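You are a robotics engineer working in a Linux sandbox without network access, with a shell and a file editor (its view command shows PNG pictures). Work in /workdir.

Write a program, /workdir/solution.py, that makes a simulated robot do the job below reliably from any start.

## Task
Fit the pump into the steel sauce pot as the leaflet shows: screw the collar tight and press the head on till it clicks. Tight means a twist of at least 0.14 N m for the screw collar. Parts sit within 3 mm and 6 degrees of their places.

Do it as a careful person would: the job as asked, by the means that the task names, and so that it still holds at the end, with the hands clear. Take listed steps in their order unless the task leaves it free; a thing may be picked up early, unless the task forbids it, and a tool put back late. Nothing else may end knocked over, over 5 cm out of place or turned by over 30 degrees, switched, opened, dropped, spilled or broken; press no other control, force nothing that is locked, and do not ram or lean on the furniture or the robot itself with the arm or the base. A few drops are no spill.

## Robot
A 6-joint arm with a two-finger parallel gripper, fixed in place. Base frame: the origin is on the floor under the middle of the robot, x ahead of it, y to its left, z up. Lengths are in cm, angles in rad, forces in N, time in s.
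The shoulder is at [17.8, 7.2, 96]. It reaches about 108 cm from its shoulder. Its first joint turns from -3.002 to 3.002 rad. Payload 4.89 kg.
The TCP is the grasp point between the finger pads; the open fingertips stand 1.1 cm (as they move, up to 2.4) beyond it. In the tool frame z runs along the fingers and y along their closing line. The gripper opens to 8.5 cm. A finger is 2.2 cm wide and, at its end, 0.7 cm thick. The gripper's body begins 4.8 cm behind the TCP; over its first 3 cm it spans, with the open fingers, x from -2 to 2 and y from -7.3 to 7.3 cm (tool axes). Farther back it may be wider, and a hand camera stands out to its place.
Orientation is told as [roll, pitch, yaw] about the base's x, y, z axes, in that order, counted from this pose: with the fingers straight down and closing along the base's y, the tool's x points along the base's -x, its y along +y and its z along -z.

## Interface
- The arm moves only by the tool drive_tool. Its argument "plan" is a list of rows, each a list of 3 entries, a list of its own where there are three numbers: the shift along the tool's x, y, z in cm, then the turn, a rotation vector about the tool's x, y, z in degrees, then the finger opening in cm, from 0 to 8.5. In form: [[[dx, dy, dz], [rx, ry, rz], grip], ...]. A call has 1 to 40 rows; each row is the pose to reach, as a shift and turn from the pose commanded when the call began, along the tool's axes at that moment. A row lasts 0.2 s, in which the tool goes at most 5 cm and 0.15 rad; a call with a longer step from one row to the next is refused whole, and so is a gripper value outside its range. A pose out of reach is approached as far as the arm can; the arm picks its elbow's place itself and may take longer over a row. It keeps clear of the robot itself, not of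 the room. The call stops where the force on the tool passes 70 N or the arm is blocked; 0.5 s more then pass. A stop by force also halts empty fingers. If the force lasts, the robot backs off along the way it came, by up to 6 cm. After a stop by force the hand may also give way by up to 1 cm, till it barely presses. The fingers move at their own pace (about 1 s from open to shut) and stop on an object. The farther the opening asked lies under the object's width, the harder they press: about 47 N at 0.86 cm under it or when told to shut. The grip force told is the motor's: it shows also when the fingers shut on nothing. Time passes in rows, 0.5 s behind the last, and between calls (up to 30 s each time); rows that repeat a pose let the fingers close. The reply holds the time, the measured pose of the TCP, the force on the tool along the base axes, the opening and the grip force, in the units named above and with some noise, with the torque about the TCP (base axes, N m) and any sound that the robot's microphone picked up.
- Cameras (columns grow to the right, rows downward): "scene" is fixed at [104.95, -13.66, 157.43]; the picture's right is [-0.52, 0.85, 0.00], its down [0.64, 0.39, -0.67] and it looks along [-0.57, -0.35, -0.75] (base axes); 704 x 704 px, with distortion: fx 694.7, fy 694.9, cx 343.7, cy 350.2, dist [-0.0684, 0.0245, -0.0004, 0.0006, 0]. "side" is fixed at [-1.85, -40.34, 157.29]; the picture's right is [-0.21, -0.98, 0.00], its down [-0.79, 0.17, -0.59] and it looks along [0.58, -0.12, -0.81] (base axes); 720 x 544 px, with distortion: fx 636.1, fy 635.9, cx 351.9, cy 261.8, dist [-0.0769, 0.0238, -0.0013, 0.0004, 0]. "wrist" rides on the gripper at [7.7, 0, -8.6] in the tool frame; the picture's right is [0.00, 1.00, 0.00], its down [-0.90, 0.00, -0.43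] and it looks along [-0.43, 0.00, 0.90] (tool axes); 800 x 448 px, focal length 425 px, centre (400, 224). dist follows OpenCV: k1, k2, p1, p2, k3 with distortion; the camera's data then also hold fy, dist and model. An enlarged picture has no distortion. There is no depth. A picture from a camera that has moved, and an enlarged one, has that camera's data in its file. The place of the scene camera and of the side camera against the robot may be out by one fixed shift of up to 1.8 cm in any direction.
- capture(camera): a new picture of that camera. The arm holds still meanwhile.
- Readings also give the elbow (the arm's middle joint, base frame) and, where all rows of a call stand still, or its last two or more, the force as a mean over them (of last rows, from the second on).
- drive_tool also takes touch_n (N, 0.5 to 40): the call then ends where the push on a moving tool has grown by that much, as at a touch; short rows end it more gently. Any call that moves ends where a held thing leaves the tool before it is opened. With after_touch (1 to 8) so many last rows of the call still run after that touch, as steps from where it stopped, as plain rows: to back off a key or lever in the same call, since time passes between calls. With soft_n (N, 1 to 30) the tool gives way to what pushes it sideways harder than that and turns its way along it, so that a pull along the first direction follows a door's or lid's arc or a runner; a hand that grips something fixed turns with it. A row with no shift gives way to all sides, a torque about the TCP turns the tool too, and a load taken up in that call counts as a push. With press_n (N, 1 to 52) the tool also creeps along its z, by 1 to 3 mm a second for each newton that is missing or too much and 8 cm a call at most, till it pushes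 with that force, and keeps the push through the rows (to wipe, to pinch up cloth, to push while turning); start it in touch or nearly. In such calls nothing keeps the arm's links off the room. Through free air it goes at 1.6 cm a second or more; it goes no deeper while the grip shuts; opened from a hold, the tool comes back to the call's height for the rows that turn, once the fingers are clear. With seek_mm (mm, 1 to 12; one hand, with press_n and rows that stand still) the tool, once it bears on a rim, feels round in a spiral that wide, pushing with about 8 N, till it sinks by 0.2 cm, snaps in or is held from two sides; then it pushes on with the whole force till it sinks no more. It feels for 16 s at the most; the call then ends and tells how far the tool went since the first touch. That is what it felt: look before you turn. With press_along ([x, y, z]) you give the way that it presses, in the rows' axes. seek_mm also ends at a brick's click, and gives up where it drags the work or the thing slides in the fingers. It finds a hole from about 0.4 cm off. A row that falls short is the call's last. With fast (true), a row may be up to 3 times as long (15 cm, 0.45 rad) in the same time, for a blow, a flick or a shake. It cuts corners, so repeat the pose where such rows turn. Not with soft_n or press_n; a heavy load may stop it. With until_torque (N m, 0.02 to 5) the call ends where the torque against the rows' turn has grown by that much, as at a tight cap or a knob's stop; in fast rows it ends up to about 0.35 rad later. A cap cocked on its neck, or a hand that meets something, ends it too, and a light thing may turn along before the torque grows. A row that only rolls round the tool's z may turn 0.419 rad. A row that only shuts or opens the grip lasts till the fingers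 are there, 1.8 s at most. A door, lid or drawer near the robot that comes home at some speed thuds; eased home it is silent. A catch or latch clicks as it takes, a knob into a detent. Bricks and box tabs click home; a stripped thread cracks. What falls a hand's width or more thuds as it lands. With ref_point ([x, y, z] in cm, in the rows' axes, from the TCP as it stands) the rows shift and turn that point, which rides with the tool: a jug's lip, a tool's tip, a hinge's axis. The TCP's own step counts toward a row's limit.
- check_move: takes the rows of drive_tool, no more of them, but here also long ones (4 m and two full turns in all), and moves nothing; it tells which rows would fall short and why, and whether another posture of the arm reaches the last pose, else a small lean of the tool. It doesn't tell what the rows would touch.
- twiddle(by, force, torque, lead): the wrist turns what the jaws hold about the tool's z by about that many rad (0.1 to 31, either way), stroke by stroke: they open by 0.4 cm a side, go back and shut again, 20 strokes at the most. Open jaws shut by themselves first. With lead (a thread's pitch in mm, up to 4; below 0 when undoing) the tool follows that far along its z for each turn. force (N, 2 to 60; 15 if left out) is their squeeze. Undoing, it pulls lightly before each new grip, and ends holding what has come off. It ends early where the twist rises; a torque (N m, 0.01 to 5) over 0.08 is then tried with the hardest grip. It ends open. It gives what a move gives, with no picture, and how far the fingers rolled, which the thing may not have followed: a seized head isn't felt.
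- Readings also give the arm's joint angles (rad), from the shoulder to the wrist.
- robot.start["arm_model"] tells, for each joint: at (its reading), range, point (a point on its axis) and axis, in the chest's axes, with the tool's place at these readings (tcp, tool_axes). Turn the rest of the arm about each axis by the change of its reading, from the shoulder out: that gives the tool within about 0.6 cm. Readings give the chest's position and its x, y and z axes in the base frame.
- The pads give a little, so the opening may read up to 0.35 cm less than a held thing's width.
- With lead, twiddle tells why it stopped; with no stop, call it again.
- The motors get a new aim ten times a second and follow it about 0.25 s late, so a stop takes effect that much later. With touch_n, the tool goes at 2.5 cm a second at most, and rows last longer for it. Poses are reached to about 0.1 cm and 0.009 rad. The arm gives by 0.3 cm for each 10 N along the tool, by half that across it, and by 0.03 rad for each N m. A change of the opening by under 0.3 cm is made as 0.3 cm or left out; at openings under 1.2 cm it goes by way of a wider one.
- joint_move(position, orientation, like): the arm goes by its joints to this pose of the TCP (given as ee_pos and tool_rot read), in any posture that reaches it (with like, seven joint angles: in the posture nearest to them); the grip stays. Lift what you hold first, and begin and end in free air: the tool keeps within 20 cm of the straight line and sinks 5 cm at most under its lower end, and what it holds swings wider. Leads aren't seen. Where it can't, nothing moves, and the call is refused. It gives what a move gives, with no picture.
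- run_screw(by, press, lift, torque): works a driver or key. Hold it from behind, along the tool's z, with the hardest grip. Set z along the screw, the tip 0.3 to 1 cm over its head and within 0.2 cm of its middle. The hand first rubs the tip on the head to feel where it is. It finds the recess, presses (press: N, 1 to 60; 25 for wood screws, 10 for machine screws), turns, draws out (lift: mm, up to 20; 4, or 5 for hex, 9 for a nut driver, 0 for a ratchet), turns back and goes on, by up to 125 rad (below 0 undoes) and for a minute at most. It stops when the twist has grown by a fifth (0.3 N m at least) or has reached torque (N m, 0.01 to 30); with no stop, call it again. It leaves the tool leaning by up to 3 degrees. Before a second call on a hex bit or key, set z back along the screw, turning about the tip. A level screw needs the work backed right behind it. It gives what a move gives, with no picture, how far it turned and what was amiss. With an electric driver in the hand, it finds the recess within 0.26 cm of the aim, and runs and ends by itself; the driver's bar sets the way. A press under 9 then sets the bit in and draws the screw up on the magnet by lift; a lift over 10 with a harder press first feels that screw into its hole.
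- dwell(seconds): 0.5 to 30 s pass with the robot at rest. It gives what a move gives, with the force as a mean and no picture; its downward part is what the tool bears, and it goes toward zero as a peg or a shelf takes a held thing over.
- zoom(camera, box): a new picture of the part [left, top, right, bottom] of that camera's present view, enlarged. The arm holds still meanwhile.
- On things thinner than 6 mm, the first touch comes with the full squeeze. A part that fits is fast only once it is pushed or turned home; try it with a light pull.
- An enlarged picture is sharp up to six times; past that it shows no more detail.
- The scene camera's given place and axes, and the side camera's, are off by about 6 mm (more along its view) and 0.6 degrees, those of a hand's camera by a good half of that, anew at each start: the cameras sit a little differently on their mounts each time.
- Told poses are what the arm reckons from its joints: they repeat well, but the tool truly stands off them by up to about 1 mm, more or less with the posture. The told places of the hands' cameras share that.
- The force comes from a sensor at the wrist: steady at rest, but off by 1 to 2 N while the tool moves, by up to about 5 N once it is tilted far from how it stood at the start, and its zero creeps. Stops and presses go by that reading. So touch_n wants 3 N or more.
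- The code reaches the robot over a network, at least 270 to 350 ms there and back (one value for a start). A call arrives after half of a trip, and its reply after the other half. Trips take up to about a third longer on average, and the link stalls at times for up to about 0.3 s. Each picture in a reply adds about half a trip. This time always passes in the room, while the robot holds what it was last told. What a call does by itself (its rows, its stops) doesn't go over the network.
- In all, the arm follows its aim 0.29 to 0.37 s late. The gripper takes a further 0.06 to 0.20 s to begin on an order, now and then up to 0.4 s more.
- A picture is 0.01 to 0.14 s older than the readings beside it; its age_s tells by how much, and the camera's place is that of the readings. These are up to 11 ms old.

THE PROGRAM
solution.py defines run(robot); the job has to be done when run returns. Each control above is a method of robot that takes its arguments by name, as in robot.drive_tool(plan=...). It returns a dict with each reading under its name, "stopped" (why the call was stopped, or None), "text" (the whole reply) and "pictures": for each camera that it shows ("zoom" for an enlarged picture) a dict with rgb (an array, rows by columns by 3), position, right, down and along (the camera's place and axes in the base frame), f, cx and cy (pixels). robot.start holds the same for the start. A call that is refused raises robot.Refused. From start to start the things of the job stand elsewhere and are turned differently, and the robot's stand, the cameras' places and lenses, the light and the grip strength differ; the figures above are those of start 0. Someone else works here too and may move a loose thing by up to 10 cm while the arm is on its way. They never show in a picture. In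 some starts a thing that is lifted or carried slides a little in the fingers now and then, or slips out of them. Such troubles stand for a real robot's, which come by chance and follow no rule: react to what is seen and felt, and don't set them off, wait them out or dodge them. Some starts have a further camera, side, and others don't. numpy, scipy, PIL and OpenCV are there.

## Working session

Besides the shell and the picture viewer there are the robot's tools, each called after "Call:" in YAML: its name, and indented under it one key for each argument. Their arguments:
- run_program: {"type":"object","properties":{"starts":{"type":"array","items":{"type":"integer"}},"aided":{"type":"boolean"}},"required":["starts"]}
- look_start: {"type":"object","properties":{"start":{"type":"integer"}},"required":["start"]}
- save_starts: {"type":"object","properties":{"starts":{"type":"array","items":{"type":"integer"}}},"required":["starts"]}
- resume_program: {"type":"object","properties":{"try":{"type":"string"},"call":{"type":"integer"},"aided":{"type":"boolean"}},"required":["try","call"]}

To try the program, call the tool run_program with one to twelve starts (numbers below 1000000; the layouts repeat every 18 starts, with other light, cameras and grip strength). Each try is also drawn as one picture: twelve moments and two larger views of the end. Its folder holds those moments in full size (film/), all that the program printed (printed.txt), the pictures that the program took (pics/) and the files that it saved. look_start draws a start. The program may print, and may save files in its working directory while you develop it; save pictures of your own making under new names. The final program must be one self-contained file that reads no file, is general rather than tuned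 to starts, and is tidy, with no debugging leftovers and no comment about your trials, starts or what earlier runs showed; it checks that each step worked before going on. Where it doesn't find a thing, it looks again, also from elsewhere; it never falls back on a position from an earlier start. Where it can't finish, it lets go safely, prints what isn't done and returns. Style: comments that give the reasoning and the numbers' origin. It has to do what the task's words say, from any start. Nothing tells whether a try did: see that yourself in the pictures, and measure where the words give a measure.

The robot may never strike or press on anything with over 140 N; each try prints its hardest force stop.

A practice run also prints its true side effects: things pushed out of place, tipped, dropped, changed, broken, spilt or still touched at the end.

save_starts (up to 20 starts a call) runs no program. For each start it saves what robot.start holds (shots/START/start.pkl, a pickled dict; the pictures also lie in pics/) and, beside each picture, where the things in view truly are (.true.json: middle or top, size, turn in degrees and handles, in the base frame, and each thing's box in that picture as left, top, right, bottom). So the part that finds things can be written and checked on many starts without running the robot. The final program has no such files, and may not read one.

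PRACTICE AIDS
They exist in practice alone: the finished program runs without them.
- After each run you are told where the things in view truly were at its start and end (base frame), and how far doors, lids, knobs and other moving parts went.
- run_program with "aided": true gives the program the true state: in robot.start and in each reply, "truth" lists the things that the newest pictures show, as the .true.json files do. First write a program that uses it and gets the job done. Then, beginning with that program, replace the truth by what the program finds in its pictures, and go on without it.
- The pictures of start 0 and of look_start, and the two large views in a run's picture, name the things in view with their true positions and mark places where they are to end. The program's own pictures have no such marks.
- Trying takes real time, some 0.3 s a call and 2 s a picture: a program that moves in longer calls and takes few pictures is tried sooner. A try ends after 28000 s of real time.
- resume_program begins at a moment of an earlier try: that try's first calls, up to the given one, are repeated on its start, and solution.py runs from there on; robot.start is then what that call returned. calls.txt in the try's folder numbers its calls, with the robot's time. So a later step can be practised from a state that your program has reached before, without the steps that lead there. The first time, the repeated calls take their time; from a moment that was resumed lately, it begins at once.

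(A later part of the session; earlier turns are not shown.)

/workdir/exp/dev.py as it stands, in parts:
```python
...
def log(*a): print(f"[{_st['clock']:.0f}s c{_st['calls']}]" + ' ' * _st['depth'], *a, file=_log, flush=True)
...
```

Call:
run_program:
  starts: [8,0,4,9,5,13]
  aided: true

```text
start 8: the program ran to its end; ended at 525 s after 233 calls; force stops 0; side effects: none; picture: runs/015_start8/film.png
truly, at the start (base frame, cm): steel sauce pot middle [51.4, 43.1, 80.3], turned -10.0 degrees; pump barrel middle [29.3, 63.9, 75.3], turned 141.0 degrees; pump spring middle [50.3, 63.9, 75.8], turned -51.0 degrees; pump plunger middle [41.1, 61.7, 77.3], turned 132.0 degrees; screw collar middle [32.2, 49.7, 75.7], turned 77.0 degrees; pump head middle [51.3, 24.3, 75.5], turned 3.0 degrees
truly, at the end (base frame, cm): steel sauce pot middle [51.4, 43.1, 80.3], turned -10.0 degrees; pump barrel middle [51.4, 43.0, 82.6], turned -163.0 degrees; pump spring middle [51.5, 43.0, 84.0], turned -54.0 degrees; pump plunger middle [51.4, 43.0, 89.1], turned 106.0 degrees; screw collar middle [51.4, 43.1, 87.0], turned 29.0 degrees; pump head middle [51.0, 40.7, 92.9], turned -10.0 degrees; fountain crown middle [46.8, -3.5, 75.3], turned 90.0 degrees; leaflet middle [73.9, 63.9, 87.3], turned -77.0 degrees
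120s c42 insert: the barrel slipped out of the fingers
244s c104 take: the collar isn't where it was
^^^^^^^^^
  File "solution.py", line 864, in follow
    self.note(self.robot.drive_tool(plan=plan, **guards))
              ~~~~~~~~~~~~~~~~~~~~~^^^^^^^^^^^^^^^^^^^^^
  File "solution.py", line 2033, in call
    r = getattr(self._r, name)(**k); _st['calls'] += 1
           ~~~~~~~~~~~~^^
Refused: 8.53 is not a number from 0 to 8.5

end 524s pics 58 cpu 56

start 0: the program ran to its end; ended at 619 s after 261 calls; force stops 0; side effects: none; picture: runs/015_start0/film.png
truly, at the start (base frame, cm): steel sauce pot middle [50.3, -47.6, 80.3], turned -138.0 degrees; pump barrel middle [85.7, -62.6, 75.3], turned -173.0 degrees; pump spring middle [62.0, -53.2, 75.8], turned 160.0 degrees; pump plunger middle [53.2, -73.3, 77.3], turned -63.0 degrees; screw collar middle [33.1, -43.9, 75.7], turned -5.0 degrees; pump head middle [28.1, -57.9, 75.5], turned 172.0 degrees
truly, at the end (base frame, cm): steel sauce pot middle [50.3, -47.6, 80.3], turned -139.0 degrees; pump barrel middle [50.2, -47.6, 82.6], turned -67.0 degrees; pump spring middle [50.2, -47.4, 84.0], turned -178.0 degrees; pump plunger middle [50.2, -47.6, 89.1], turned -101.0 degrees; screw collar middle [50.3, -47.6, 87.0], turned 34.0 degrees; pump head middle [48.7, -45.9, 92.9], turned -139.0 degrees; pump parts stand middle [74.7, -61.8, 76.2], turned 156.0 degrees
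^^^^^^^^^
  File "solution.py", line 864, in follow
    self.note(self.robot.drive_tool(plan=plan, **guards))
              ~~~~~~~~~~~~~~~~~~~~~^^^^^^^^^^^^^^^^^^^^^
  File "solution.py", line 2033, in call
    r = getattr(self._r, name)(**k); _st['calls'] += 1
           ~~~~~~~~~~~~^^
Refused: 8.52 is not a number from 0 to 8.5

end 618s pics 64 cpu 55

start 4: the program ran to its end; ended at 1836 s after 650 calls; force stops 0; side effects: none; picture: runs/015_start4/film.png
truly, at the start (base frame, cm): steel sauce pot middle [45.4, -48.5, 80.3], turned -113.0 degrees; pump barrel middle [80.9, -46.7, 75.3], turned -135.0 degrees; pump spring middle [62.4, -26.8, 74.8], turned -176.0 degrees; pump plunger middle [47.3, -31.1, 77.3], turned 8.0 degrees; screw collar middle [32.3, -38.0, 75.7], turned 136.0 degrees; pump head middle [18.4, -51.2, 75.5], turned -77.0 degrees; pump parts stand middle [62.1, -33.6, 76.2], turned -169.0 degrees
truly, at the end (base frame, cm): steel sauce pot middle [45.4, -48.5, 80.3], turned -113.0 degrees; pump barrel middle [45.4, -48.6, 82.6], turned 135.0 degrees; pump spring middle [62.4, -26.8, 74.8], turned -176.0 degrees; pump plunger middle [47.6, -31.2, 77.3], turned 15.0 degrees; screw collar middle [32.3, -38.0, 75.7], turned 136.0 degrees; pump head middle [18.4, -51.2, 75.5], turned -77.0 degrees; pump parts stand middle [62.1, -33.6, 76.2], turned -169.0 degrees
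357s c133 fetch: there is no room to take the spring
627s c221 locate: the spring wasn't found
849s c300 locate: the spring wasn't found
1072s c379 locate: the spring wasn't found
1304s c459 locate: the spring wasn't found
1527s c538 locate: the spring wasn't found
1740s c613 locate: the spring wasn't found
1827s c647 take: the fingers didn't close on the spring
Not done (the fingers didn't close on the spring): drop the spring into the barrel; set the plunger on the spring; put the collar on; screw the collar tight; press the head on; turn the spout over the label
end 1836s pics 303 cpu 379

start 9: the program ran to its end; ended at 669 s after 274 calls; force stops 0; side effects: none; picture: runs/015_start9/film.png
truly, at the start (base frame, cm): steel sauce pot middle [25.3, -53.3, 80.3], turned 33.0 degrees; pump barrel middle [35.3, -43.1, 75.3], turned 120.0 degrees; pump spring middle [57.7, -44.5, 74.8], turned 117.0 degrees; pump plunger middle [54.2, -52.9, 74.8], turned 23.0 degrees; screw collar middle [27.7, -73.5, 75.7], turned 85.0 degrees; pump head middle [42.3, -63.7, 75.5], turned 10.0 degrees; pump parts stand middle [47.8, -45.6, 76.2], turned -153.0 degrees
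truly, at the end (base frame, cm): steel sauce pot middle [25.4, -53.3, 80.3], turned 33.0 degrees; pump barrel middle [25.3, -53.3, 82.6], turned 119.0 degrees; pump spring middle [25.3, -53.1, 84.0], turned 90.0 degrees; pump plunger middle [25.3, -53.3, 89.1], turned 53.0 degrees; screw collar middle [25.4, -53.3, 87.0], turned 101.0 degrees; pump head middle [26.6, -55.2, 93.0], turned 33.0 degrees; pump parts stand middle [47.8, -45.6, 76.2], turned -153.0 degrees
end 669s pics 68 cpu 61

start 5: the program ran to its end; ended at 624 s after 246 calls; force stops 0; side effects: none; picture: runs/015_start5/film.png
truly, at the start (base frame, cm): steel sauce pot middle [37.9, 56.0, 80.3], turned 66.0 degrees; pump barrel middle [31.1, 74.0, 75.3], turned 160.0 degrees; pump spring middle [48.8, 69.3, 75.8], turned 103.0 degrees; pump plunger middle [49.7, 83.2, 78.3], turned 0.0 degrees; screw collar middle [53.0, 54.0, 75.7], turned 84.0 degrees; pump head middle [40.1, 37.3, 75.5], turned -129.0 degrees
truly, at the end (base frame, cm): steel sauce pot middle [37.9, 56.0, 80.3], turned 66.0 degrees; pump barrel middle [37.8, 56.1, 82.6], turned 45.0 degrees; pump spring middle [37.9, 56.2, 84.0], turned 74.0 degrees; pump plunger middle [37.8, 56.0, 89.1], turned 48.0 degrees; screw collar middle [37.9, 56.0, 87.0], turned 86.0 degrees; pump head middle [39.9, 55.1, 92.9], turned 66.0 degrees; leaflet middle [70.0, 69.0, 87.3], turned -99.0 degrees; pump parts stand middle [46.6, 81.2, 76.2], turned -61.0 degrees
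^^^^^^^^^
  File "solution.py", line 864, in follow
    self.note(self.robot.drive_tool(plan=plan, **guards))
              ~~~~~~~~~~~~~~~~~~~~~^^^^^^^^^^^^^^^^^^^^^
  File "solution.py", line 2033, in call
    r = getattr(self._r, name)(**k); _st['calls'] += 1
           ~~~~~~~~~~~~^^
Refused: 8.51 is not a number from 0 to 8.5

end 622s pics 60 cpu 58

start 13: the program ran to its end; ended at 709 s after 290 calls; force stops 0; side effects: none; picture: runs/015_start13/film.png
truly, at the start (base frame, cm): steel sauce pot middle [53.1, 63.5, 80.3], turned 90.0 degrees; pump barrel middle [47.5, 49.8, 75.3], turned -12.0 degrees; pump spring middle [28.3, 67.7, 75.8], turned 167.0 degrees; pump plunger middle [54.9, 54.2, 77.3], turned 78.0 degrees; screw collar middle [49.0, 36.2, 75.7], turned -9.0 degrees; pump head middle [35.9, 55.3, 75.5], turned -40.0 degrees
truly, at the end (base frame, cm): steel sauce pot middle [53.1, 63.6, 80.3], turned 91.0 degrees; pump barrel middle [53.1, 63.7, 82.6], turned 87.0 degrees; pump spring middle [53.0, 63.8, 84.0], turned 159.0 degrees; pump plunger middle [53.0, 63.6, 89.1], turned 77.0 degrees; screw collar middle [53.1, 63.6, 87.0], turned -38.0 degrees; pump head middle [23.9, 59.3, 75.3], turned 12.0 degrees
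474s c196 sight: the head slipped out of the fingers
509s c209 measure_label: the pot's label wasn't found
541s c222 measure_label: the pot's label wasn't found
572s c235 measure_label: the pot's label wasn't found
604s c248 measure_label: the pot's label wasn't found
635s c261 measure_label: the pot's label wasn't found
667s c274 measure_label: the pot's label wasn't found
699s c287 measure_label: the pot's label wasn't found
Not done (the pot's label wasn't found): press the head on; turn the spout over the label
end 708s pics 88 cpu 68
```

```bash
cd /workdir && cat > lg.sh <<'EOF'
#!/bin/bash
# lg.sh run from_call to_call [width]
awk -v a=$2 -v b=$3 '{match($0,/ c[0-9]+\]/); c=substr($0,RSTART+2,RLENGTH-3)+0; if (c>=a && c<=b) print}' runs/$1/log.txt | sed -E 's/^\[[0-9]+s (c[0-9]+)\]/\1/; s/stopped in row ([0-9]+): the (force|torque).*/STOP\1/; s/ +/ /g; s/\[ /[/g; s/ \]/]/g; s/TRUE err/E/' | grep -v -E "^c[0-9]+ (= None|> (check_n|locate|fetch|measure_hold))" | cut -c1-${4:-170}
EOF
chmod +x lg.sh; ./lg.sh 015_start8 20 233 | grep -v "fit pot"
```

```text
c24 = True cpu2
c24 > take_stock .
c24 find stand [1, 2, 3, 4, 5] [(1.08, 1, [41.8, 75.9, 74.5])]
c24 fit stand v[1, 2, 3, 4, 5] q0.68 w170 <[41.73 76.08 73.98] tilt0.0 yaw-90> moved [-0.09 0.22 0.] 
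c24 fit stand v[1, 2, 3, 4, 5] q0.67 w169 <[41.73 76.08 73.98] tilt0.0 yaw90> moved [-0.09 0.22 0.] 
c24 find collar [1, 2, 3, 4, 5] [(1.26, 3, [32.2, 49.7, 75.7]), (0.77, 3, [51.2, 26.0, 76.4]), (0.4, 3, [31.3, 65.9, 76.4])]
c24 find head [1, 2, 3, 4, 5] [(1.15, 4, [51.1, 25.9, 75.9]), (0.49, 4, [29.5, 63.8, 75.9]), (0.37, 4, [32.9, 50.7, 75.2])]
c24 find barrel [1, 2, 3, 4, 5] [(1.17, 1, [29.9, 64.4, 75.4]), (0.79, 1, [69.0, 46.0, 75.4]), (0.64, 1, [62.6, 73.4, 75.4])]
c24 find plunger [1, 2, 3, 4, 5] [(1.18, 1, [41.1, 61.7, 76.6]), (0.51, 1, [62.1, 74.7, 74.8]), (0.48, 1, [61.1, 79.7, 74.8])]
c24 find spring [1, 2, 3, 4, 5] [(0.79, 1, [50.2, 63.9, 75.8]), (0.6, 2, [69.3, 43.2, 74.8]), (0.57, 2, [41.0, 61.6, 75.8])]
c24 > fit barrel
c24 > examine barrel <[25.55 59.61 74.78] tilt84.4 yaw48>
c26 find barrel [12] [(0.8, 1, [30.0, 64.5, 75.4])]
c28 find barrel [12, 13] [(0.97, 1, [30.0, 64.5, 75.4])]
c28 fit barrel v[12, 13] q0.83 w232 <[25.65 59.74 74.82] tilt84.3 yaw40> moved [-0.07 0.07 0.05] E [0.03 0.02 0.08] tilt 84 
c28 fit barrel v[12, 13] q0.79 w210 <[25.64 59.74 74.78] tilt84.4 yaw40> moved [-0. 0. 0.] E [0.03 0.02 0.03] tilt 84 
c28 fit collar v[12, 13] q0.66 w134 <[32.19 49.65 73.9] tilt1.8 yaw1> moved [-0.03 -0.04 -0.08] E [0.01 0. -0.13] tilt 0 
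c28 fit collar v[12, 13] q0.63 w107 <[32.22 49.75 73.98] tilt0.0 yaw5> moved [0.01 0.05 0.] E [0.02 0.05 -0.05] tilt 0 
c28 = True cpu1
c28 > direct_pick barrel <[25.64 59.74 74.78] tilt84.4 yaw40>
c28 = (<[25.64 59.74 74.78] tilt84.4 yaw-131>,<[1.44 0. 12.42] tilt126.0 yaw0>,2.55,1.30) cpu1
c28 > take barrel <[25.64 59.74 74.78] tilt84.4 yaw-131> <[1.44 0. 12.42] tilt126.0 yaw0> 2.55 1.30
c30 fit barrel v[14] q0.86 w122 <[25.66 59.7 74.78] tilt84.4 yaw-131> moved [0.02 -0.04 0.] E [0.04 -0.02 0.03] tilt 84 
c33 drive 12 {'touch_n': 4.0} [33.72, 68.9, 77.45] F [0.2, 0.4, -0.3] Mz 0.03 w 3.84 q7 0.108 
c35 > insert barrel
c35 > sight barrel 4.71
c38 fit barrel v[16] q0.96 w138 <[41.87 39.76 87.04] tilt44.2 yaw-91> moved [-0.03 0.06 0.01] E [0.07 0.08 -0.05] tilt 45 
c38 fit barrel v[16] q0.97 w141 <[41.86 39.77 87.04] tilt44.3 yaw-90> moved [-0.03 0.06 0.] E [0.07 0.09 -0.06] tilt 45 
c38 = [51.4 43.08 86.58] cpu0
c42 drive 38 {'touch_n': 4.0} [51.4, 41.59, 90.5] F [-0.8, -0.5, 1.4] Mz -0.11 w 1.6 q7 -1.248 stopped in row 27: the held thing left the tool; the commanded pose is now 
c42 !! Setback('the barrel slipped out of the fingers')
c42 > back_off
c44 > fit barrel
c44 > confirm barrel
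c44 > inspect barrel (0,1.50,3)
c48 fit barrel v[17, 18] q0.88 w138 <[51.32 43.13 77.01] tilt0.5 yaw-90> moved [-0.1 0.02 0.03] E [0.01 0.08 0.01] tilt 0 
c48 fit barrel v[17, 18] q0.58 w29 <[51.48 44.15 77.32] tilt6.5 yaw-90> moved [-0.05 0.36 -1.2] E [0.08 0.52 0.29] tilt 0 
c48 fit barrel v[17, 18] q0.11 w-156 <[51.29 43.45 79.78] tilt1.9 yaw-90> moved [-0.05 0.2 -0.21] E [0.05 0.28 2.77] tilt 0 
c48 = <[51.32 43.13 77.01] tilt0.5 yaw-90> cpu1
c48 = True cpu1
c48 > spring_inside
c51 = 0.16 cpu1
c51 EMPTY 0.1572417892999869
c51 > fit spring
c51 > examine spring <[50.22 63.92 73.98] tilt0.0 yaw0>
c53 find spring [21] [(0.66, 2, [50.3, 63.9, 75.8]), (0.41, 2, [41.1, 61.6, 75.8])]
c55 find spring [21, 22] [(0.95, 2, [50.2, 63.8, 75.8]), (0.47, 2, [41.1, 61.8, 75.8])]
c55 fit spring v[21, 22] q0.66 w35 <[50.32 64.13 73.95] tilt5.3 yaw-2> moved [0.12 0.19 -0.03] E [-0.02 0.07 -0.05] tilt 0 
c55 fit spring v[21, 22] q0.37 w-33 <[49.57 61.43 74.03] tilt74.9 yaw77> moved [-0.13 -0.11 -0.26] E [-0.27 -0.8 -1.3] tilt 0 
c55 fit spring v[21, 22] q0.58 w17 <[50.25 63.83 73.98] tilt0.0 yaw-1> moved [-0.03 -0.14 0.] E [-0.05 -0.07 -0.02] tilt 0 
c55 fit stand v[21, 22] q0.64 w51 <[41.91 76.14 73.98] tilt0.0 yaw-90> moved [0.18 0.06 0.] E [0.11 0.14 0.03] tilt 0 
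c55 fit stand v[21, 22] q0.64 w51 <[41.91 76.14 73.98] tilt0.0 yaw90> moved [0.18 0.06 0.] E [0.11 0.14 0.03] tilt 0 
c55 fit plunger v[21, 22] q0.78 w104 <[41.16 61.76 74.] tilt0.5 yaw-3> moved [0.09 0. 0.02] E [0.08 0.05 -0.01] tilt 0 
c55 fit plunger v[21, 22] q0.76 w95 <[41.19 61.74 73.98] tilt0.0 yaw-6> moved [0.01 -0.01 0.] E [0.09 0.04 -0.03] tilt 0 
c55 = True cpu2
c55 > direct_pick spring <[50.25 63.83 73.98] tilt0.0 yaw-1>
c55 = (<[50.25 63.83 73.98] tilt0.0 yaw72>,<[0. 0. 4.34] tilt180.0 yaw-70>,1.56,1.30) cpu1
c55 > take spring <[50.25 63.83 73.98] tilt0.0 yaw72> <[0. 0. 4.34] tilt180.0 yaw-70> 1.56 1.30
c57 fit spring v[23] q0.41 w-9 <[50.2 63.88 73.98] tilt0.0 yaw72> moved [-0.05 0.05 0.] E [-0.1 -0.02 -0.02] tilt 0 
c59 drive 12 {'touch_n': 4.0} [50.2, 63.89, 78.34] F [-0.3, 0.3, 0.6] Mz -0.02 w 2.83 q7 -2.372 
c61 > insert spring
c61 > sight spring 1.05
c64 fit spring v[25] q0.66 w8 <[50.27 51.31 90.22] tilt0.9 yaw60> moved [-0.03 0.02 -0.] E [-0.1 -0. -0.08] tilt 1 
c64 fit spring v[25] q0.91 w22 <[50.17 51.33 90.11] tilt3.5 yaw60> moved [-0.06 0.02 -0.12] E [-0.12 -0. -0.2] tilt 1 
c64 fit barrel v[24] q0.68 w36 <[51.27 43.14 77.01] tilt0.5 yaw-90> moved [-0.02 -0.02 0.] E [-0.04 0.09 0.01] tilt 0 
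c64 = [51.26 43.04 88.21] cpu1
c68 drive 16 {'touch_n': 4.0} [51.05, 43.12, 90.91] F [0.2, -0.7, 0.5] Mz 0.0 w 1.6 q7 -2.402 
c71 > confirm spring
c71 > spring_inside
c74 = 0.99 cpu1
c74 = True cpu1
c74 > fit plunger
c74 > examine plunger <[41.19 61.74 73.98] tilt0.0 yaw-6>
c76 find plunger [29] [(0.64, 2, [41.1, 61.6, 76.6])]
c78 find plunger [29, 30] [(0.88, 2, [41.1, 61.7, 76.6])]
c78 fit plunger v[29, 30] q0.74 w93 <[41.15 61.73 74.08] tilt0.9 yaw-7> moved [0.04 0.01 0.1] E [0.02 0.07 0.07] tilt 0 
c78 fit plunger v[29, 30] q0.30 w-94 <[41.66 61.01 75.42] tilt105.6 yaw-49> moved [-0.15 -0.04 -0.09] E [-1.41 1.79 -2.77] tilt 0 
c78 fit plunger v[29, 30] q0.71 w81 <[41.13 61.72 73.98] tilt0.0 yaw-7> moved [0. -0.04 0.] E [0.03 0.02 -0.03] tilt 0 
c78 = True cpu1
c78 > direct_pick plunger <[41.13 61.72 73.98] tilt0.0 yaw-7>
c78 = (<[41.13 61.72 73.98] tilt0.0 yaw-52>,<[0. 0. 6.45] tilt180.0 yaw60>,1.00,1.30) cpu1
c78 > take plunger <[41.13 61.72 73.98] tilt0.0 yaw-52> <[0. 0. 6.45] tilt180.0 yaw60> 1.00 1.30
c80 fit plunger v[31] q0.87 w64 <[41.12 61.74 73.98] tilt0.0 yaw-52> moved [-0.01 0.02 0.] E [0.02 0.04 -0.03] tilt 0 
c83 drive 12 {'touch_n': 4.0} [41.08, 61.78, 80.39] F [0.1, 0.0, 0.9] Mz 0.01 w 2.31 q7 -2.409 
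c85 > insert plunger
c85 > sight plunger 4.89
c88 fit plunger v[33] q0.92 w41 <[51.78 51.44 88.2] tilt0.9 yaw-80> moved [-0. 0.03 -0.03] E [0.02 0.01 -0.01] tilt 0 
c88 fit plunger v[33] q0.96 w46 <[51.7 51.47 88.01] tilt0.5 yaw-80> moved [-0.1 0.07 -0.22] E [-0.08 0.05 -0.2] tilt 0 
c88 fit barrel v[32] q0.63 w25 <[51.39 43.15 77.01] tilt0.5 yaw-90> moved [0.11 -0.02 0.] E [-0.01 0.1 0.01] tilt 0 
c88 = [51.38 43.05 88.21] cpu0
c92 drive 20 {'touch_n': 4.0} [51.32, 43.02, 92.19] F [0.3, 0.2, 0.8] Mz -0.02 w 0.97 q7 -2.241 STOP15
c94 > confirm plunger
c94 > inspect plunger (0,1.50,3)
c98 fit plunger v[34, 35] q0.85 w62 <[51.44 42.86 85.74] tilt0.9 yaw-80> moved [0.01 -0.16 -0.04] E [0.04 0.01 -0.07] tilt 0 
c98 fit plunger v[34, 35] q0.55 w12 <[51.46 42.98 86.74] tilt0.9 yaw-80> moved [0.02 -0.12 -0.54] E [0.04 0.03 0.93] tilt 0 
c98 fit plunger v[34, 35] q0.45 w-20 <[51.54 43.13 88.04] tilt3.6 yaw-80> moved [0.04 -0.08 -0.74] E [0.05 0.04 2.23] tilt 0 
c98 = <[51.44 42.86 85.74] tilt0.9 yaw-80> cpu1
c98 = True cpu1
c98 > fit collar
c98 > examine collar <[32.22 49.75 73.98] tilt0.0 yaw5>
c100 find collar [36] [(0.83, 3, [32.3, 49.7, 75.7])]
c102 find collar [36, 37] [(1.1, 3, [32.2, 49.7, 75.7])]
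c102 fit collar v[36, 37] q0.67 w151 <[32.2 49.71 73.88] tilt0.8 yaw-4> moved [0.03 0.04 -0.1] E [0.02 0. -0.15] tilt 0 
c102 fit collar v[36, 37] q0.52 w21 <[32.4 49.8 77.11] tilt175.7 yaw-75> moved [-0.04 0.08 -0.22] E [0.09 0.04 -0.27] tilt 0 
c102 fit collar v[36, 37] q0.33 w-104 <[30.96 49.68 76.22] tilt90.9 yaw-129> moved [0.05 0.3 -0.24] E [0.44 -0.02 0.49] tilt 0 
c102 fit collar v[36, 37] q0.59 w80 <[32.27 49.71 73.98] tilt0.0 yaw-5> moved [0.05 0.01 0.] E [0.07 0.01 -0.05] tilt 0 
c102 = True cpu1
c102 > direct_pick collar <[32.27 49.71 73.98] tilt0.0 yaw-5>
c102 = (<[32.27 49.71 73.98] tilt0.0 yaw152>,<[-0.12 0.07 3.49] tilt168.0 yaw150>,4.90,1.30) cpu1
c102 > take collar <[32.27 49.71 73.98] tilt0.0 yaw152> <[-0.12 0.07 3.49] tilt168.0 yaw150> 4.90 1.30
c104 fit collar v[38] q0.08 w-166 <[32.02 49.66 73.98] tilt0.0 yaw152> moved [-0.25 -0.05 0.] E [6.82 -1.24 -0.05] tilt 0 
c104 !! Setback("the collar isn't where it was")
c104 > back_off
c106 > fit collar
c106 > examine collar <[32.27 49.71 73.98] tilt0.0 yaw-5>
c108 find collar [39] [(0.91, 3, [25.3, 51.0, 75.7])]
c110 find collar [39, 40] [(1.02, 3, [25.3, 51.0, 75.7])]
c110 fit collar v[39, 40] q0.65 w129 <[25.23 50.9 73.96] tilt2.2 yaw2> moved [-0. -0.05 -0.02] E [0.05 0.06 -0.07] tilt 0 
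c110 fit collar v[39, 40] q0.52 w20 <[25.33 51.09 77.12] tilt175.8 yaw-73> moved [-0.13 0.12 -0.21] E [0.07 0.09 -0.25] tilt 0 
c110 fit collar v[39, 40] q0.31 w-168 <[27.21 51.82 75.87] tilt85.0 yaw-160> moved [0.01 0.64 -0.42] E [0.5 0.2 0.31] tilt 0 
c110 fit collar v[39, 40] q0.62 w103 <[25.26 50.96 73.98] tilt0.0 yaw3> moved [0.01 0. 0.] E [0.06 0.06 -0.05] tilt 0 
c110 = True cpu1
c110 > direct_pick collar <[25.26 50.96 73.98] tilt0.0 yaw3>
c110 = (<[25.26 50.96 73.98] tilt0.0 yaw-105>,<[0.05 0.13 3.49] tilt168.0 yaw70>,4.90,1.30) cpu0
c110 > take collar <[25.26 50.96 73.98] tilt0.0 yaw-105> <[0.05 0.13 3.49] tilt168.0 yaw70> 4.90 1.30
c112 fit collar v[41] q0.65 w61 <[25.2 50.98 73.98] tilt0.0 yaw-105> moved [-0.05 0.02 0.] E [0. 0.08 -0.05] tilt 0 
c114 drive 12 {'touch_n': 4.0} [25.39, 50.9, 77.45] F [-0.2, -0.2, 0.0] Mz -0.01 w 6.24 q7 -1.672 
c116 > insert collar
c116 > sight collar 3.67
c119 fit collar v[43] q0.98 w120 <[43.71 43.73 93.38] tilt12.5 yaw-151> moved [0.01 0.03 -0.02] E [0.05 0.09 -0.09] tilt 12 
c119 fit collar v[43] q0.98 w121 <[43.71 43.74 93.36] tilt12.7 yaw-151> moved [0. 0.05 -0.04] E [0.05 0.1 -0.1] tilt 12 
c119 fit plunger v[42] q0.85 w30 <[51.35 42.88 85.74] tilt0.9 yaw-80> moved [-0.01 -0. 0.] E [-0.01 0.01 -0.07] tilt 0 
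c119 = [51.42 42.95 92.32] cpu0
c123 drive 18 {'touch_n': 4.0} [51.47, 42.69, 92.13] F [-0.6, -0.3, 1.0] Mz -0.02 w 4.83 q7 -1.281 
c124 drive 19 {'touch_n': 4.0} [51.4, 42.88, 89.38] F [2.2, 2.8, 0.6] Mz -0.05 w 4.81 q7 -1.281 STOP13
c126 > confirm collar
c126 > inspect collar (0,1.50,3)
c130 fit collar v[44, 45] q0.68 w127 <[51.39 43.08 85.86] tilt0.2 yaw-150> moved [-0.01 0. 0.58] E [-0.02 -0.02 -0.07] tilt 0 
c130 fit collar v[44, 45] q0.68 w129 <[51.39 43.08 85.86] tilt0.2 yaw-150> moved [-0.01 0. -0.92] E [-0.02 -0.02 -0.07] tilt 0 
c130 fit collar v[44, 45] q0.39 w-82 <[51.36 43.03 88.9] tilt0.7 yaw-150> moved [-0.02 -0.04 0.62] E [-0.02 -0.07 2.97] tilt 0 
c130 = <[51.39 43.08 85.86] tilt0.2 yaw-150> cpu1
c130 = True cpu1
c130 > tighten
c130 > inspect collar (0.30)
c134 fit collar v[46, 47] q0.70 w138 <[51.4 43.12 85.83] tilt0.2 yaw-150> moved [0.02 0.04 0.25] E [0. 0.01 -0.09] tilt 0 
c134 = <[51.4 43.12 85.83] tilt0.2 yaw-150> cpu1
c137 drive 13 {'touch_n': 4.0} [51.33, 43.09, 89.12] F [0.0, 0.4, 0.7] Mz -0.01 w 6.72 q7 -2.806 
c139 drive 40 {'press_n': 10.0, 'until_torque': 0.1} [51.43, 43.04, 88.95] F [-1.3, -1.7, 9.8] Mz 0.02 w 4.77 q7 1.157 
c140 drive 18 {'press_n': 10.0, 'until_torque': 0.1} [51.39, 43.04, 88.88] F [-1.7, -1.6, 9.5] Mz -0.02 w 4.77 q7 2.845 
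c145 drive 40 {'press_n': 10.0, 'until_torque': 0.1} [51.36, 43.08, 88.54] F [-1.8, -1.4, 11.0] Mz 0.01 w 4.83 q7 1.161 
c146 drive 18 {'press_n': 10.0, 'until_torque': 0.1} [51.41, 43.08, 88.45] F [-1.5, -1.9, 9.2] Mz -0.04 w 4.83 q7 2.843 
c151 drive 40 {'press_n': 10.0, 'until_torque': 0.1} [51.4, 43.07, 88.66] F [0.9, -0.8, 0.9] Mz -0.12 w 4.87 q7 -1.939 STOP10
c151 > wring 0.90 -0.04
c182 = 0.44 cpu0
c184 > inspect collar
c188 fit collar v[48, 49] q0.72 w155 <[51.39 43.08 85.27] tilt0.7 yaw-150> moved [-0.02 0.01 -0.01] E [-0.03 -0.03 -0.06] tilt 0 
c188 = <[51.39 43.08 85.27] tilt0.7 yaw-150> cpu1
c188 > fit head
c188 > measure_label
c190 > examine head <[51.03 26.55 73.98] tilt0.0 yaw-84>
c192 find head [51] [(0.87, 4, [51.1, 25.8, 75.9])]
c194 find head [51, 52] [(1.09, 4, [51.1, 25.9, 75.9])]
c194 fit head v[51, 52] q0.82 w185 <[51.2 26.6 73.95] tilt0.2 yaw-87> moved [0.18 -0.05 -0.03] E [0. 0.02 -0.] tilt 0 
c194 fit head v[51, 52] q0.35 w-77 <[49.73 26.53 75.3] tilt80.5 yaw-88> moved [-0.01 0.1 -0.08] E [0.05 0. -0.37] tilt 0 
c194 fit head v[51, 52] q0.50 w2 <[51.68 26.55 77.39] tilt173.2 yaw-89> moved [0.4 -0.27 0.25] E [0.4 0.16 0.09] tilt 0 
c194 fit head v[51, 52] q0.36 w-66 <[53.19 26.77 75.39] tilt77.9 yaw-91> moved [0.08 0.28 0.1] E [0.35 0.19 -0.22] tilt 0 
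c194 fit head v[51, 52] q0.81 w182 <[51.19 26.59 73.98] tilt0.0 yaw-87> moved [-0. -0. 0.] E [-0. 0.01 0.03] tilt 0 
c194 = True cpu2
c194 > direct_pick head <[51.19 26.59 73.98] tilt0.0 yaw-87>
c194 = (<[51.19 26.59 73.98] tilt0.0 yaw-87>,<[0. 0. 3.98] tilt180.0 yaw-10>,3.76,1.30) cpu13
c194 > take head <[51.19 26.59 73.98] tilt0.0 yaw-87> <[0. 0. 3.98] tilt180.0 yaw-10> 3.76 1.30
c196 fit head v[53] q0.84 w105 <[51.23 26.61 73.98] tilt0.0 yaw-87> moved [0.03 0.02 0.] E [0.03 0.04 0.03] tilt 0 
c199 drive 12 {'touch_n': 4.0} [51.22, 26.63, 77.94] F [0.1, -0.2, 0.8] Mz -0.02 w 5.04 q7 -1.171 
c201 > insert head
c201 > sight head 4.53
c204 fit head v[55] q0.88 w87 <[45.19 48.07 92.97] tilt0.5 yaw-101> moved [0. -0.01 0.04] E [0.07 0.04 0.04] tilt 1 
c204 fit head v[55] q0.92 w94 <[45.17 48. 93.] tilt2.5 yaw-101> moved [0. -0.01 0.09] E [0.05 0.03 0.15] tilt 1 
c204 fit plunger v[54] q0.86 w30 <[51.26 42.97 85.74] tilt0.8 yaw-80> moved [-0.08 0.07 0.] E [-0.1 -0.02 -0.07] tilt 0 
c204 = [51.34 43. 92.32] cpu0
c208 drive 11 {'touch_n': 4.0} [51.38, 43.0, 96.26] F [0.1, -0.5, 1.8] Mz -0.02 w 3.72 q7 -0.684 STOP7
c208 > press_head
c209 drive 3 {} [51.39, 43.0, 96.23] F [0.11, -0.44, 4.57] Mz -0.03 w 3.72 q7 -0.684 
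c210 drive 3 {} [51.36, 42.98, 96.15] F [0.22, -0.12, 6.49] Mz -0.03 w 3.72 q7 -0.684 
c211 drive 3 {} [51.39, 43.0, 96.12] F [0.07, -0.27, 8.26] Mz -0.02 w 3.72 q7 -0.684 
c212 drive 3 {} [51.41, 43.01, 96.09] F [-0.06, -0.45, 10.85] Mz -0.02 w 3.72 q7 -0.684 
c213 drive 3 {} [51.4, 42.98, 96.05] F [-0.2, -0.15, 12.62] Mz 0.0 w 3.72 q7 -0.684 
c214 drive 3 {} [51.4, 43.03, 95.89] F [-0.1, -0.43, 14.48] Mz -0.02 w 3.72 q7 -0.684 
c215 drive 3 {} [51.43, 43.01, 95.88] F [-0.19, -0.44, 17.11] Mz -0.01 w 3.72 q7 -0.684 
c216 drive 3 {} [51.45, 43.04, 95.85] F [-0.19, -0.48, 19.1] Mz -0.01 w 3.72 q7 -0.684 
c217 drive 3 {} [51.48, 43.08, 95.8] F [-0.33, -0.7, 22.25] Mz -0.01 w 3.72 q7 -0.682 
c218 drive 3 {} [51.45, 43.01, 95.79] F [-0.2, -0.35, 24.71] Mz -0.01 w 3.72 q7 -0.684 
c219 drive 3 {} [51.43, 43.08, 95.76] F [-0.24, -0.54, 27.04] Mz -0.02 w 3.72 q7 -0.682 
c220 drive 3 {} [51.42, 43.08, 95.73] F [-0.93, -0.84, 29.41] Mz -0.01 w 3.72 q7 -0.682 
c221 drive 3 {} [51.5, 43.1, 95.7] F [-1.51, -1.21, 33.32] Mz -0.01 w 3.72 q7 -0.684 
c222 drive 3 {} [51.45, 43.1, 95.67] F [-0.82, -0.97, 35.43] Mz -0.02 w 3.72 q7 -0.682 
c223 drive 3 {} [51.49, 43.04, 95.26] F [-0.66, -0.43, 29.6] Mz -0.03 w 3.72 q7 -0.684 snap 
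c226 > confirm head
c226 > inspect head (0,1.50,3)
c230 fit head v[56, 57] q0.78 w171 <[51.42 43.01 91.35] tilt0.8 yaw-100> moved [0.02 -0.07 -0.08] E [-0.02 0.07 -0.] tilt 0 
c230 fit head v[56, 57] q0.29 w-122 <[50.97 43.11 92.74] tilt9.6 yaw-93> moved [-0.18 -0.26 -0.32] E [-0.04 -0.08 1.03] tilt 0 
c230 fit head v[56, 57] q0.21 w-175 <[51.33 42.92 94.04] tilt2.0 yaw-99> moved [-0.03 -0.22 -0.41] E [-0.04 -0.08 2.61] tilt 0 
c230 = <[51.42 43.01 91.35] tilt0.8 yaw-100> cpu1
c230 = True cpu1
c230 > aim_spout
c230 > measure_label
c232 Traceback (most recent call last):
```

```bash
cd /workdir && ./lg.sh 015_start4 12 150 | grep -v "fit pot" | head -70; grep -h -A1 "> spring_inside" runs/015_start*/log.txt | grep -v ">" | head -0; grep -h -B0 -E "EMPTY" runs/015_*/log.txt; for r in 8 0 9 5 13; do awk '/> confirm spring/{f=1} f&&/= 0\.|= 1\./{print; exit}' runs/015_start$r/log.txt; done
```

```text
c24 = True cpu2
c24 > take_stock .
c24 find stand [1, 2, 3, 4, 5] [(1.28, 1, [61.8, -33.5, 74.5])]
c24 fit stand v[1, 2, 3, 4, 5] q0.74 w308 <[62.02 -33.46 73.99] tilt0.0 yaw-169> moved [0.21 0.03 0.] E [-0.08 0.14 0.04] tilt 0 
c24 fit stand v[1, 2, 3, 4, 5] q0.75 w322 <[62.02 -33.46 73.99] tilt0.0 yaw11> moved [0.21 0.03 0.] E [-0.08 0.14 0.04] tilt 0 
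c24 find collar [1, 2, 3, 4, 5] [(1.06, 3, [32.2, -38.0, 75.7]), (0.74, 3, [20.4, -50.8, 76.4]), (0.41, 3, [78.2, -44.0, 76.4])]
c24 find head [1, 2, 3, 4, 5] [(1.05, 4, [19.8, -50.7, 75.9]), (0.46, 4, [79.0, -44.6, 75.2]), (0.36, 4, [32.7, -38.5, 75.9])]
c24 find barrel [1, 2, 3, 4, 5] [(1.16, 1, [80.1, -45.8, 75.4]), (0.7, 1, [59.8, -73.4, 75.4]), (0.69, 2, [27.5, -71.0, 75.4])]
c24 find plunger [1, 2, 3, 4, 5] [(1.07, 1, [47.3, -31.0, 76.6]), (0.48, 1, [45.5, -72.0, 74.8]), (0.4, 2, [82.2, -48.1, 74.8])]
c24 find spring [1, 2, 3, 4, 5] [(0.52, 2, [24.5, -70.7, 74.8]), (0.48, 2, [62.8, -73.4, 74.8]), (0.43, 2, [62.4, -26.8, 74.8])]
c24 > fit barrel
c24 > examine barrel <[84.4 -50.6 74.79] tilt84.4 yaw132>
c26 find barrel [12] [(0.86, 1, [80.3, -46.0, 75.4])]
c28 find barrel [12, 13] [(1.07, 1, [80.4, -46.2, 75.4])]
c28 fit barrel v[12, 13] q0.79 w180 <[84.73 -50.78 74.8] tilt84.5 yaw-160> moved [-0.08 0.12 -0.] E [-0. -0.03 0.04] tilt 84 
c28 fit barrel v[12, 13] q0.77 w168 <[84.73 -50.78 74.79] tilt84.4 yaw-160> moved [0. 0. 0.] E [0. -0.03 0.04] tilt 84 
c28 = True cpu1
c28 > direct_pick barrel <[84.73 -50.78 74.79] tilt84.4 yaw-160>
c28 = (<[84.73 -50.78 74.79] tilt84.4 yaw-47>,<[1.42 -0.25 12.42] tilt126.0 yaw-10>,2.55,1.30) cpu1
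c28 > take barrel <[84.73 -50.78 74.79] tilt84.4 yaw-47> <[1.42 -0.25 12.42] tilt126.0 yaw-10> 2.55 1.30
c30 fit barrel v[14] q0.83 w111 <[84.71 -50.74 74.79] tilt84.4 yaw-47> moved [-0.03 0.03 0.] E [-0.03 0.01 0.04] tilt 84 
c33 drive 12 {'touch_n': 4.0} [76.11, -42.07, 77.42] F [-1.1, -2.6, 1.4] Mz 0.24 w 3.84 q7 -2.974 
c35 > insert barrel
c35 > sight barrel 3.67
c38 fit barrel v[16] q0.92 w124 <[49.43 -58.05 86.64] tilt44.3 yaw-126> moved [0.04 0.01 -0.] E [-0.03 -0.04 0.05] tilt 44 
c38 fit barrel v[16] q0.93 w125 <[49.38 -58.1 86.69] tilt45.2 yaw-127> moved [0.06 0.02 -0.03] E [-0.02 -0.03 0.03] tilt 44 
c38 = [45.34 -48.55 86.59] cpu0
c42 drive 38 {'touch_n': 4.0} [43.96, -49.1, 89.47] F [-1.4, -0.7, 4.3] Mz -0.04 w 2.51 q7 -1.97 STOP33
c43 drive 2 {} [43.96, -49.1, 89.47] F [-1.43, -0.66, 3.95] Mz -0.01 w 3.8 q7 -1.97 
c44 > confirm barrel
c44 > inspect barrel (0,1.50,3)
c48 fit barrel v[17, 18] q0.70 w74 <[45.63 -48.6 77.04] tilt1.5 yaw-150> moved [0.11 -0.05 0.05] E [0.08 0.02 0.04] tilt 0 
c48 fit barrel v[17, 18] q0.35 w-54 <[46.4 -50.07 77.92] tilt11.8 yaw-150> moved [0.13 -0.59 -0.7] E [0.2 -0.65 0.8] tilt 0 
c48 fit barrel v[17, 18] q0.16 w-136 <[45.41 -48.67 79.84] tilt0.7 yaw-150> moved [0.04 -0.05 -0.15] E [-0.01 0. 2.84] tilt 0 
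c48 = <[45.63 -48.6 77.04] tilt1.5 yaw-150> cpu1
c48 = True cpu1
c48 > spring_inside
c51 = 0.42 cpu1
c51 EMPTY 0.42131157564503385
c51 > fit spring
c51 > examine spring <[22.73 -70.65 74.77] tilt90.0 yaw180>
c53 find spring [21] [(0.42, 2, [24.6, -70.9, 74.8])]
c55 find spring [21, 22] [(0.56, 2, [23.1, -72.0, 74.8]), (0.43, 2, [30.4, -71.6, 75.8]), (0.38, 2, [33.3, -71.6, 74.8])]
c55 fit spring v[21, 22] q0.42 w-21 <[23.15 -73.71 74.44] tilt89.6 yaw65> moved [0.17 0.09 -0.32] E [-39.09 -45.12 -0.35] tilt 90 
c55 fit spring v[21, 22] q0.41 w-21 <[23.41 -70.79 74.21] tilt6.8 yaw1> moved [-0.11 0.05 0.2] E [-39.09 -44.18 1.19] tilt 90 
c55 fit spring v[21, 22] q0.23 w-63 <[23.36 -71.06 73.99] tilt0.0 yaw1> moved [0.05 -0.07 0.] E [-39.04 -44.26 0.99] tilt 90 
c55 fit spring v[21, 22] q0.26 w-63 <[30.28 -71.22 73.97] tilt7.9 yaw0> moved [-0.05 0.11 -0.03] E [-32.02 -44.65 0.96] tilt 90 
c55 fit spring v[21, 22] q0.36 w-37 <[29.79 -71.27 74.64] tilt89.1 yaw-39> moved [-0.1 0.02 -0.1] E [-30.81 -44.6 -0.13] tilt 90 
c55 fit spring v[21, 22] q0.32 w-45 <[29.74 -71.24 74.77] tilt90.0 yaw-94> moved [-0.05 0.03 0.] E [-30.87 -44.57 -0.03] tilt 90 
c57 find spring [22, 23] [(0.56, 2, [23.1, -72.0, 74.8]), (0.43, 2, [30.4, -71.6, 75.8])]
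c57 fit spring v[22, 23] q0.46 w-11 <[23.14 -73.71 74.45] tilt89.6 yaw127> moved [0.16 0.09 -0.31] E [-39.1 -45.11 -0.34] tilt 90 
c57 fit spring v[22, 23] q0.42 w-20 <[23.4 -70.8 74.24] tilt8.8 yaw-1> moved [-0.09 0.05 0.23] E [-39.2 -44.18 1.22] tilt 90 
c57 fit spring v[22, 23] q0.30 w-56 <[23.11 -73.73 74.77] tilt90.0 yaw175> moved [-0.03 -0.03 0.] E [-39.13 -45.14 -0.03] tilt 90 
c57 fit spring v[22, 23] q0.27 w-62 <[30.55 -71.24 74.05] tilt9.6 yaw-1> moved [0.31 0.07 0.04] E [-31.67 -44.68 1.03] tilt 90 
c57 fit spring v[22, 23] q0.40 w-23 <[30.69 -71.34 74.61] tilt88.5 yaw27> moved [0.24 0.09 -0.11] E [-29.91 -44.66 -0.14] tilt 90 
c57 fit spring v[22, 23] q0.37 w-30 <[30.69 -71.31 74.77] tilt90.0 yaw86> moved [-0.01 0.02 0.] E [-29.92 -44.64 -0.03] tilt 90 
c60 find spring [23, 24] [(0.53, 1, [23.3, -72.2, 74.8]), (0.42, 1, [31.9, -71.7, 74.8])]
c60 fit spring v[23, 24] q0.47 w-8 <[23.12 -73.93 74.5] tilt90.1 yaw-25> moved [0.01 0.08 -0.28] E [-39.12 -45.34 -0.31] tilt 90 
c60 fit spring v[23, 24] q0.32 w-50 <[23.05 -73.81 74.77] tilt90.0 yaw-6> moved [-0.05 0.12 0.] E [-39.18 -45.22 -0.03] tilt 90 
c60 fit spring v[23, 24] q0.38 w-33 <[30.03 -71.35 74.5] tilt90.4 yaw-148> moved [-0.03 0.19 -0.28] E [-30.58 -44.69 -0.31] tilt 90 
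c60 fit spring v[23, 24] q0.21 w-79 <[29.87 -71.45 74.77] tilt90.0 yaw-95> moved [-0.16 -0.11 0.] E [-30.74 -44.8 -0.03] tilt 90 
c60 = False cpu5
c60 > examine spring <[64.58 -73.82 74.77] tilt90.0 yaw-12>
c63 find spring [25] []
c63 find spring [25] []
c66 find spring [25, 26] []
c66 find spring [26] []
c66 = False cpu1
c66 > examine spring <[62.19 -28.57 74.77] tilt90.0 yaw-96>
c68 find spring [27] []
[231s c90]  EMPTY 0.08566354027406417
--
[126s c49]  EMPTY 0.5493624051350137
--
[135s c51]  EMPTY 0.42131157564503385
--
[187s c67]  EMPTY 0.4284838099830697
--
[137s c51]  EMPTY 0.1572417892999869
--
[176s c67]  EMPTY 0.25489408482142856
[182s c74]    = 0.99 cpu1
[276s c113]    = 0.97 cpu1
[234s c92]    = 0.98 cpu1
[233s c91]    = 1.00 cpu1
[170s c73]    = 1.00 cpu1
```

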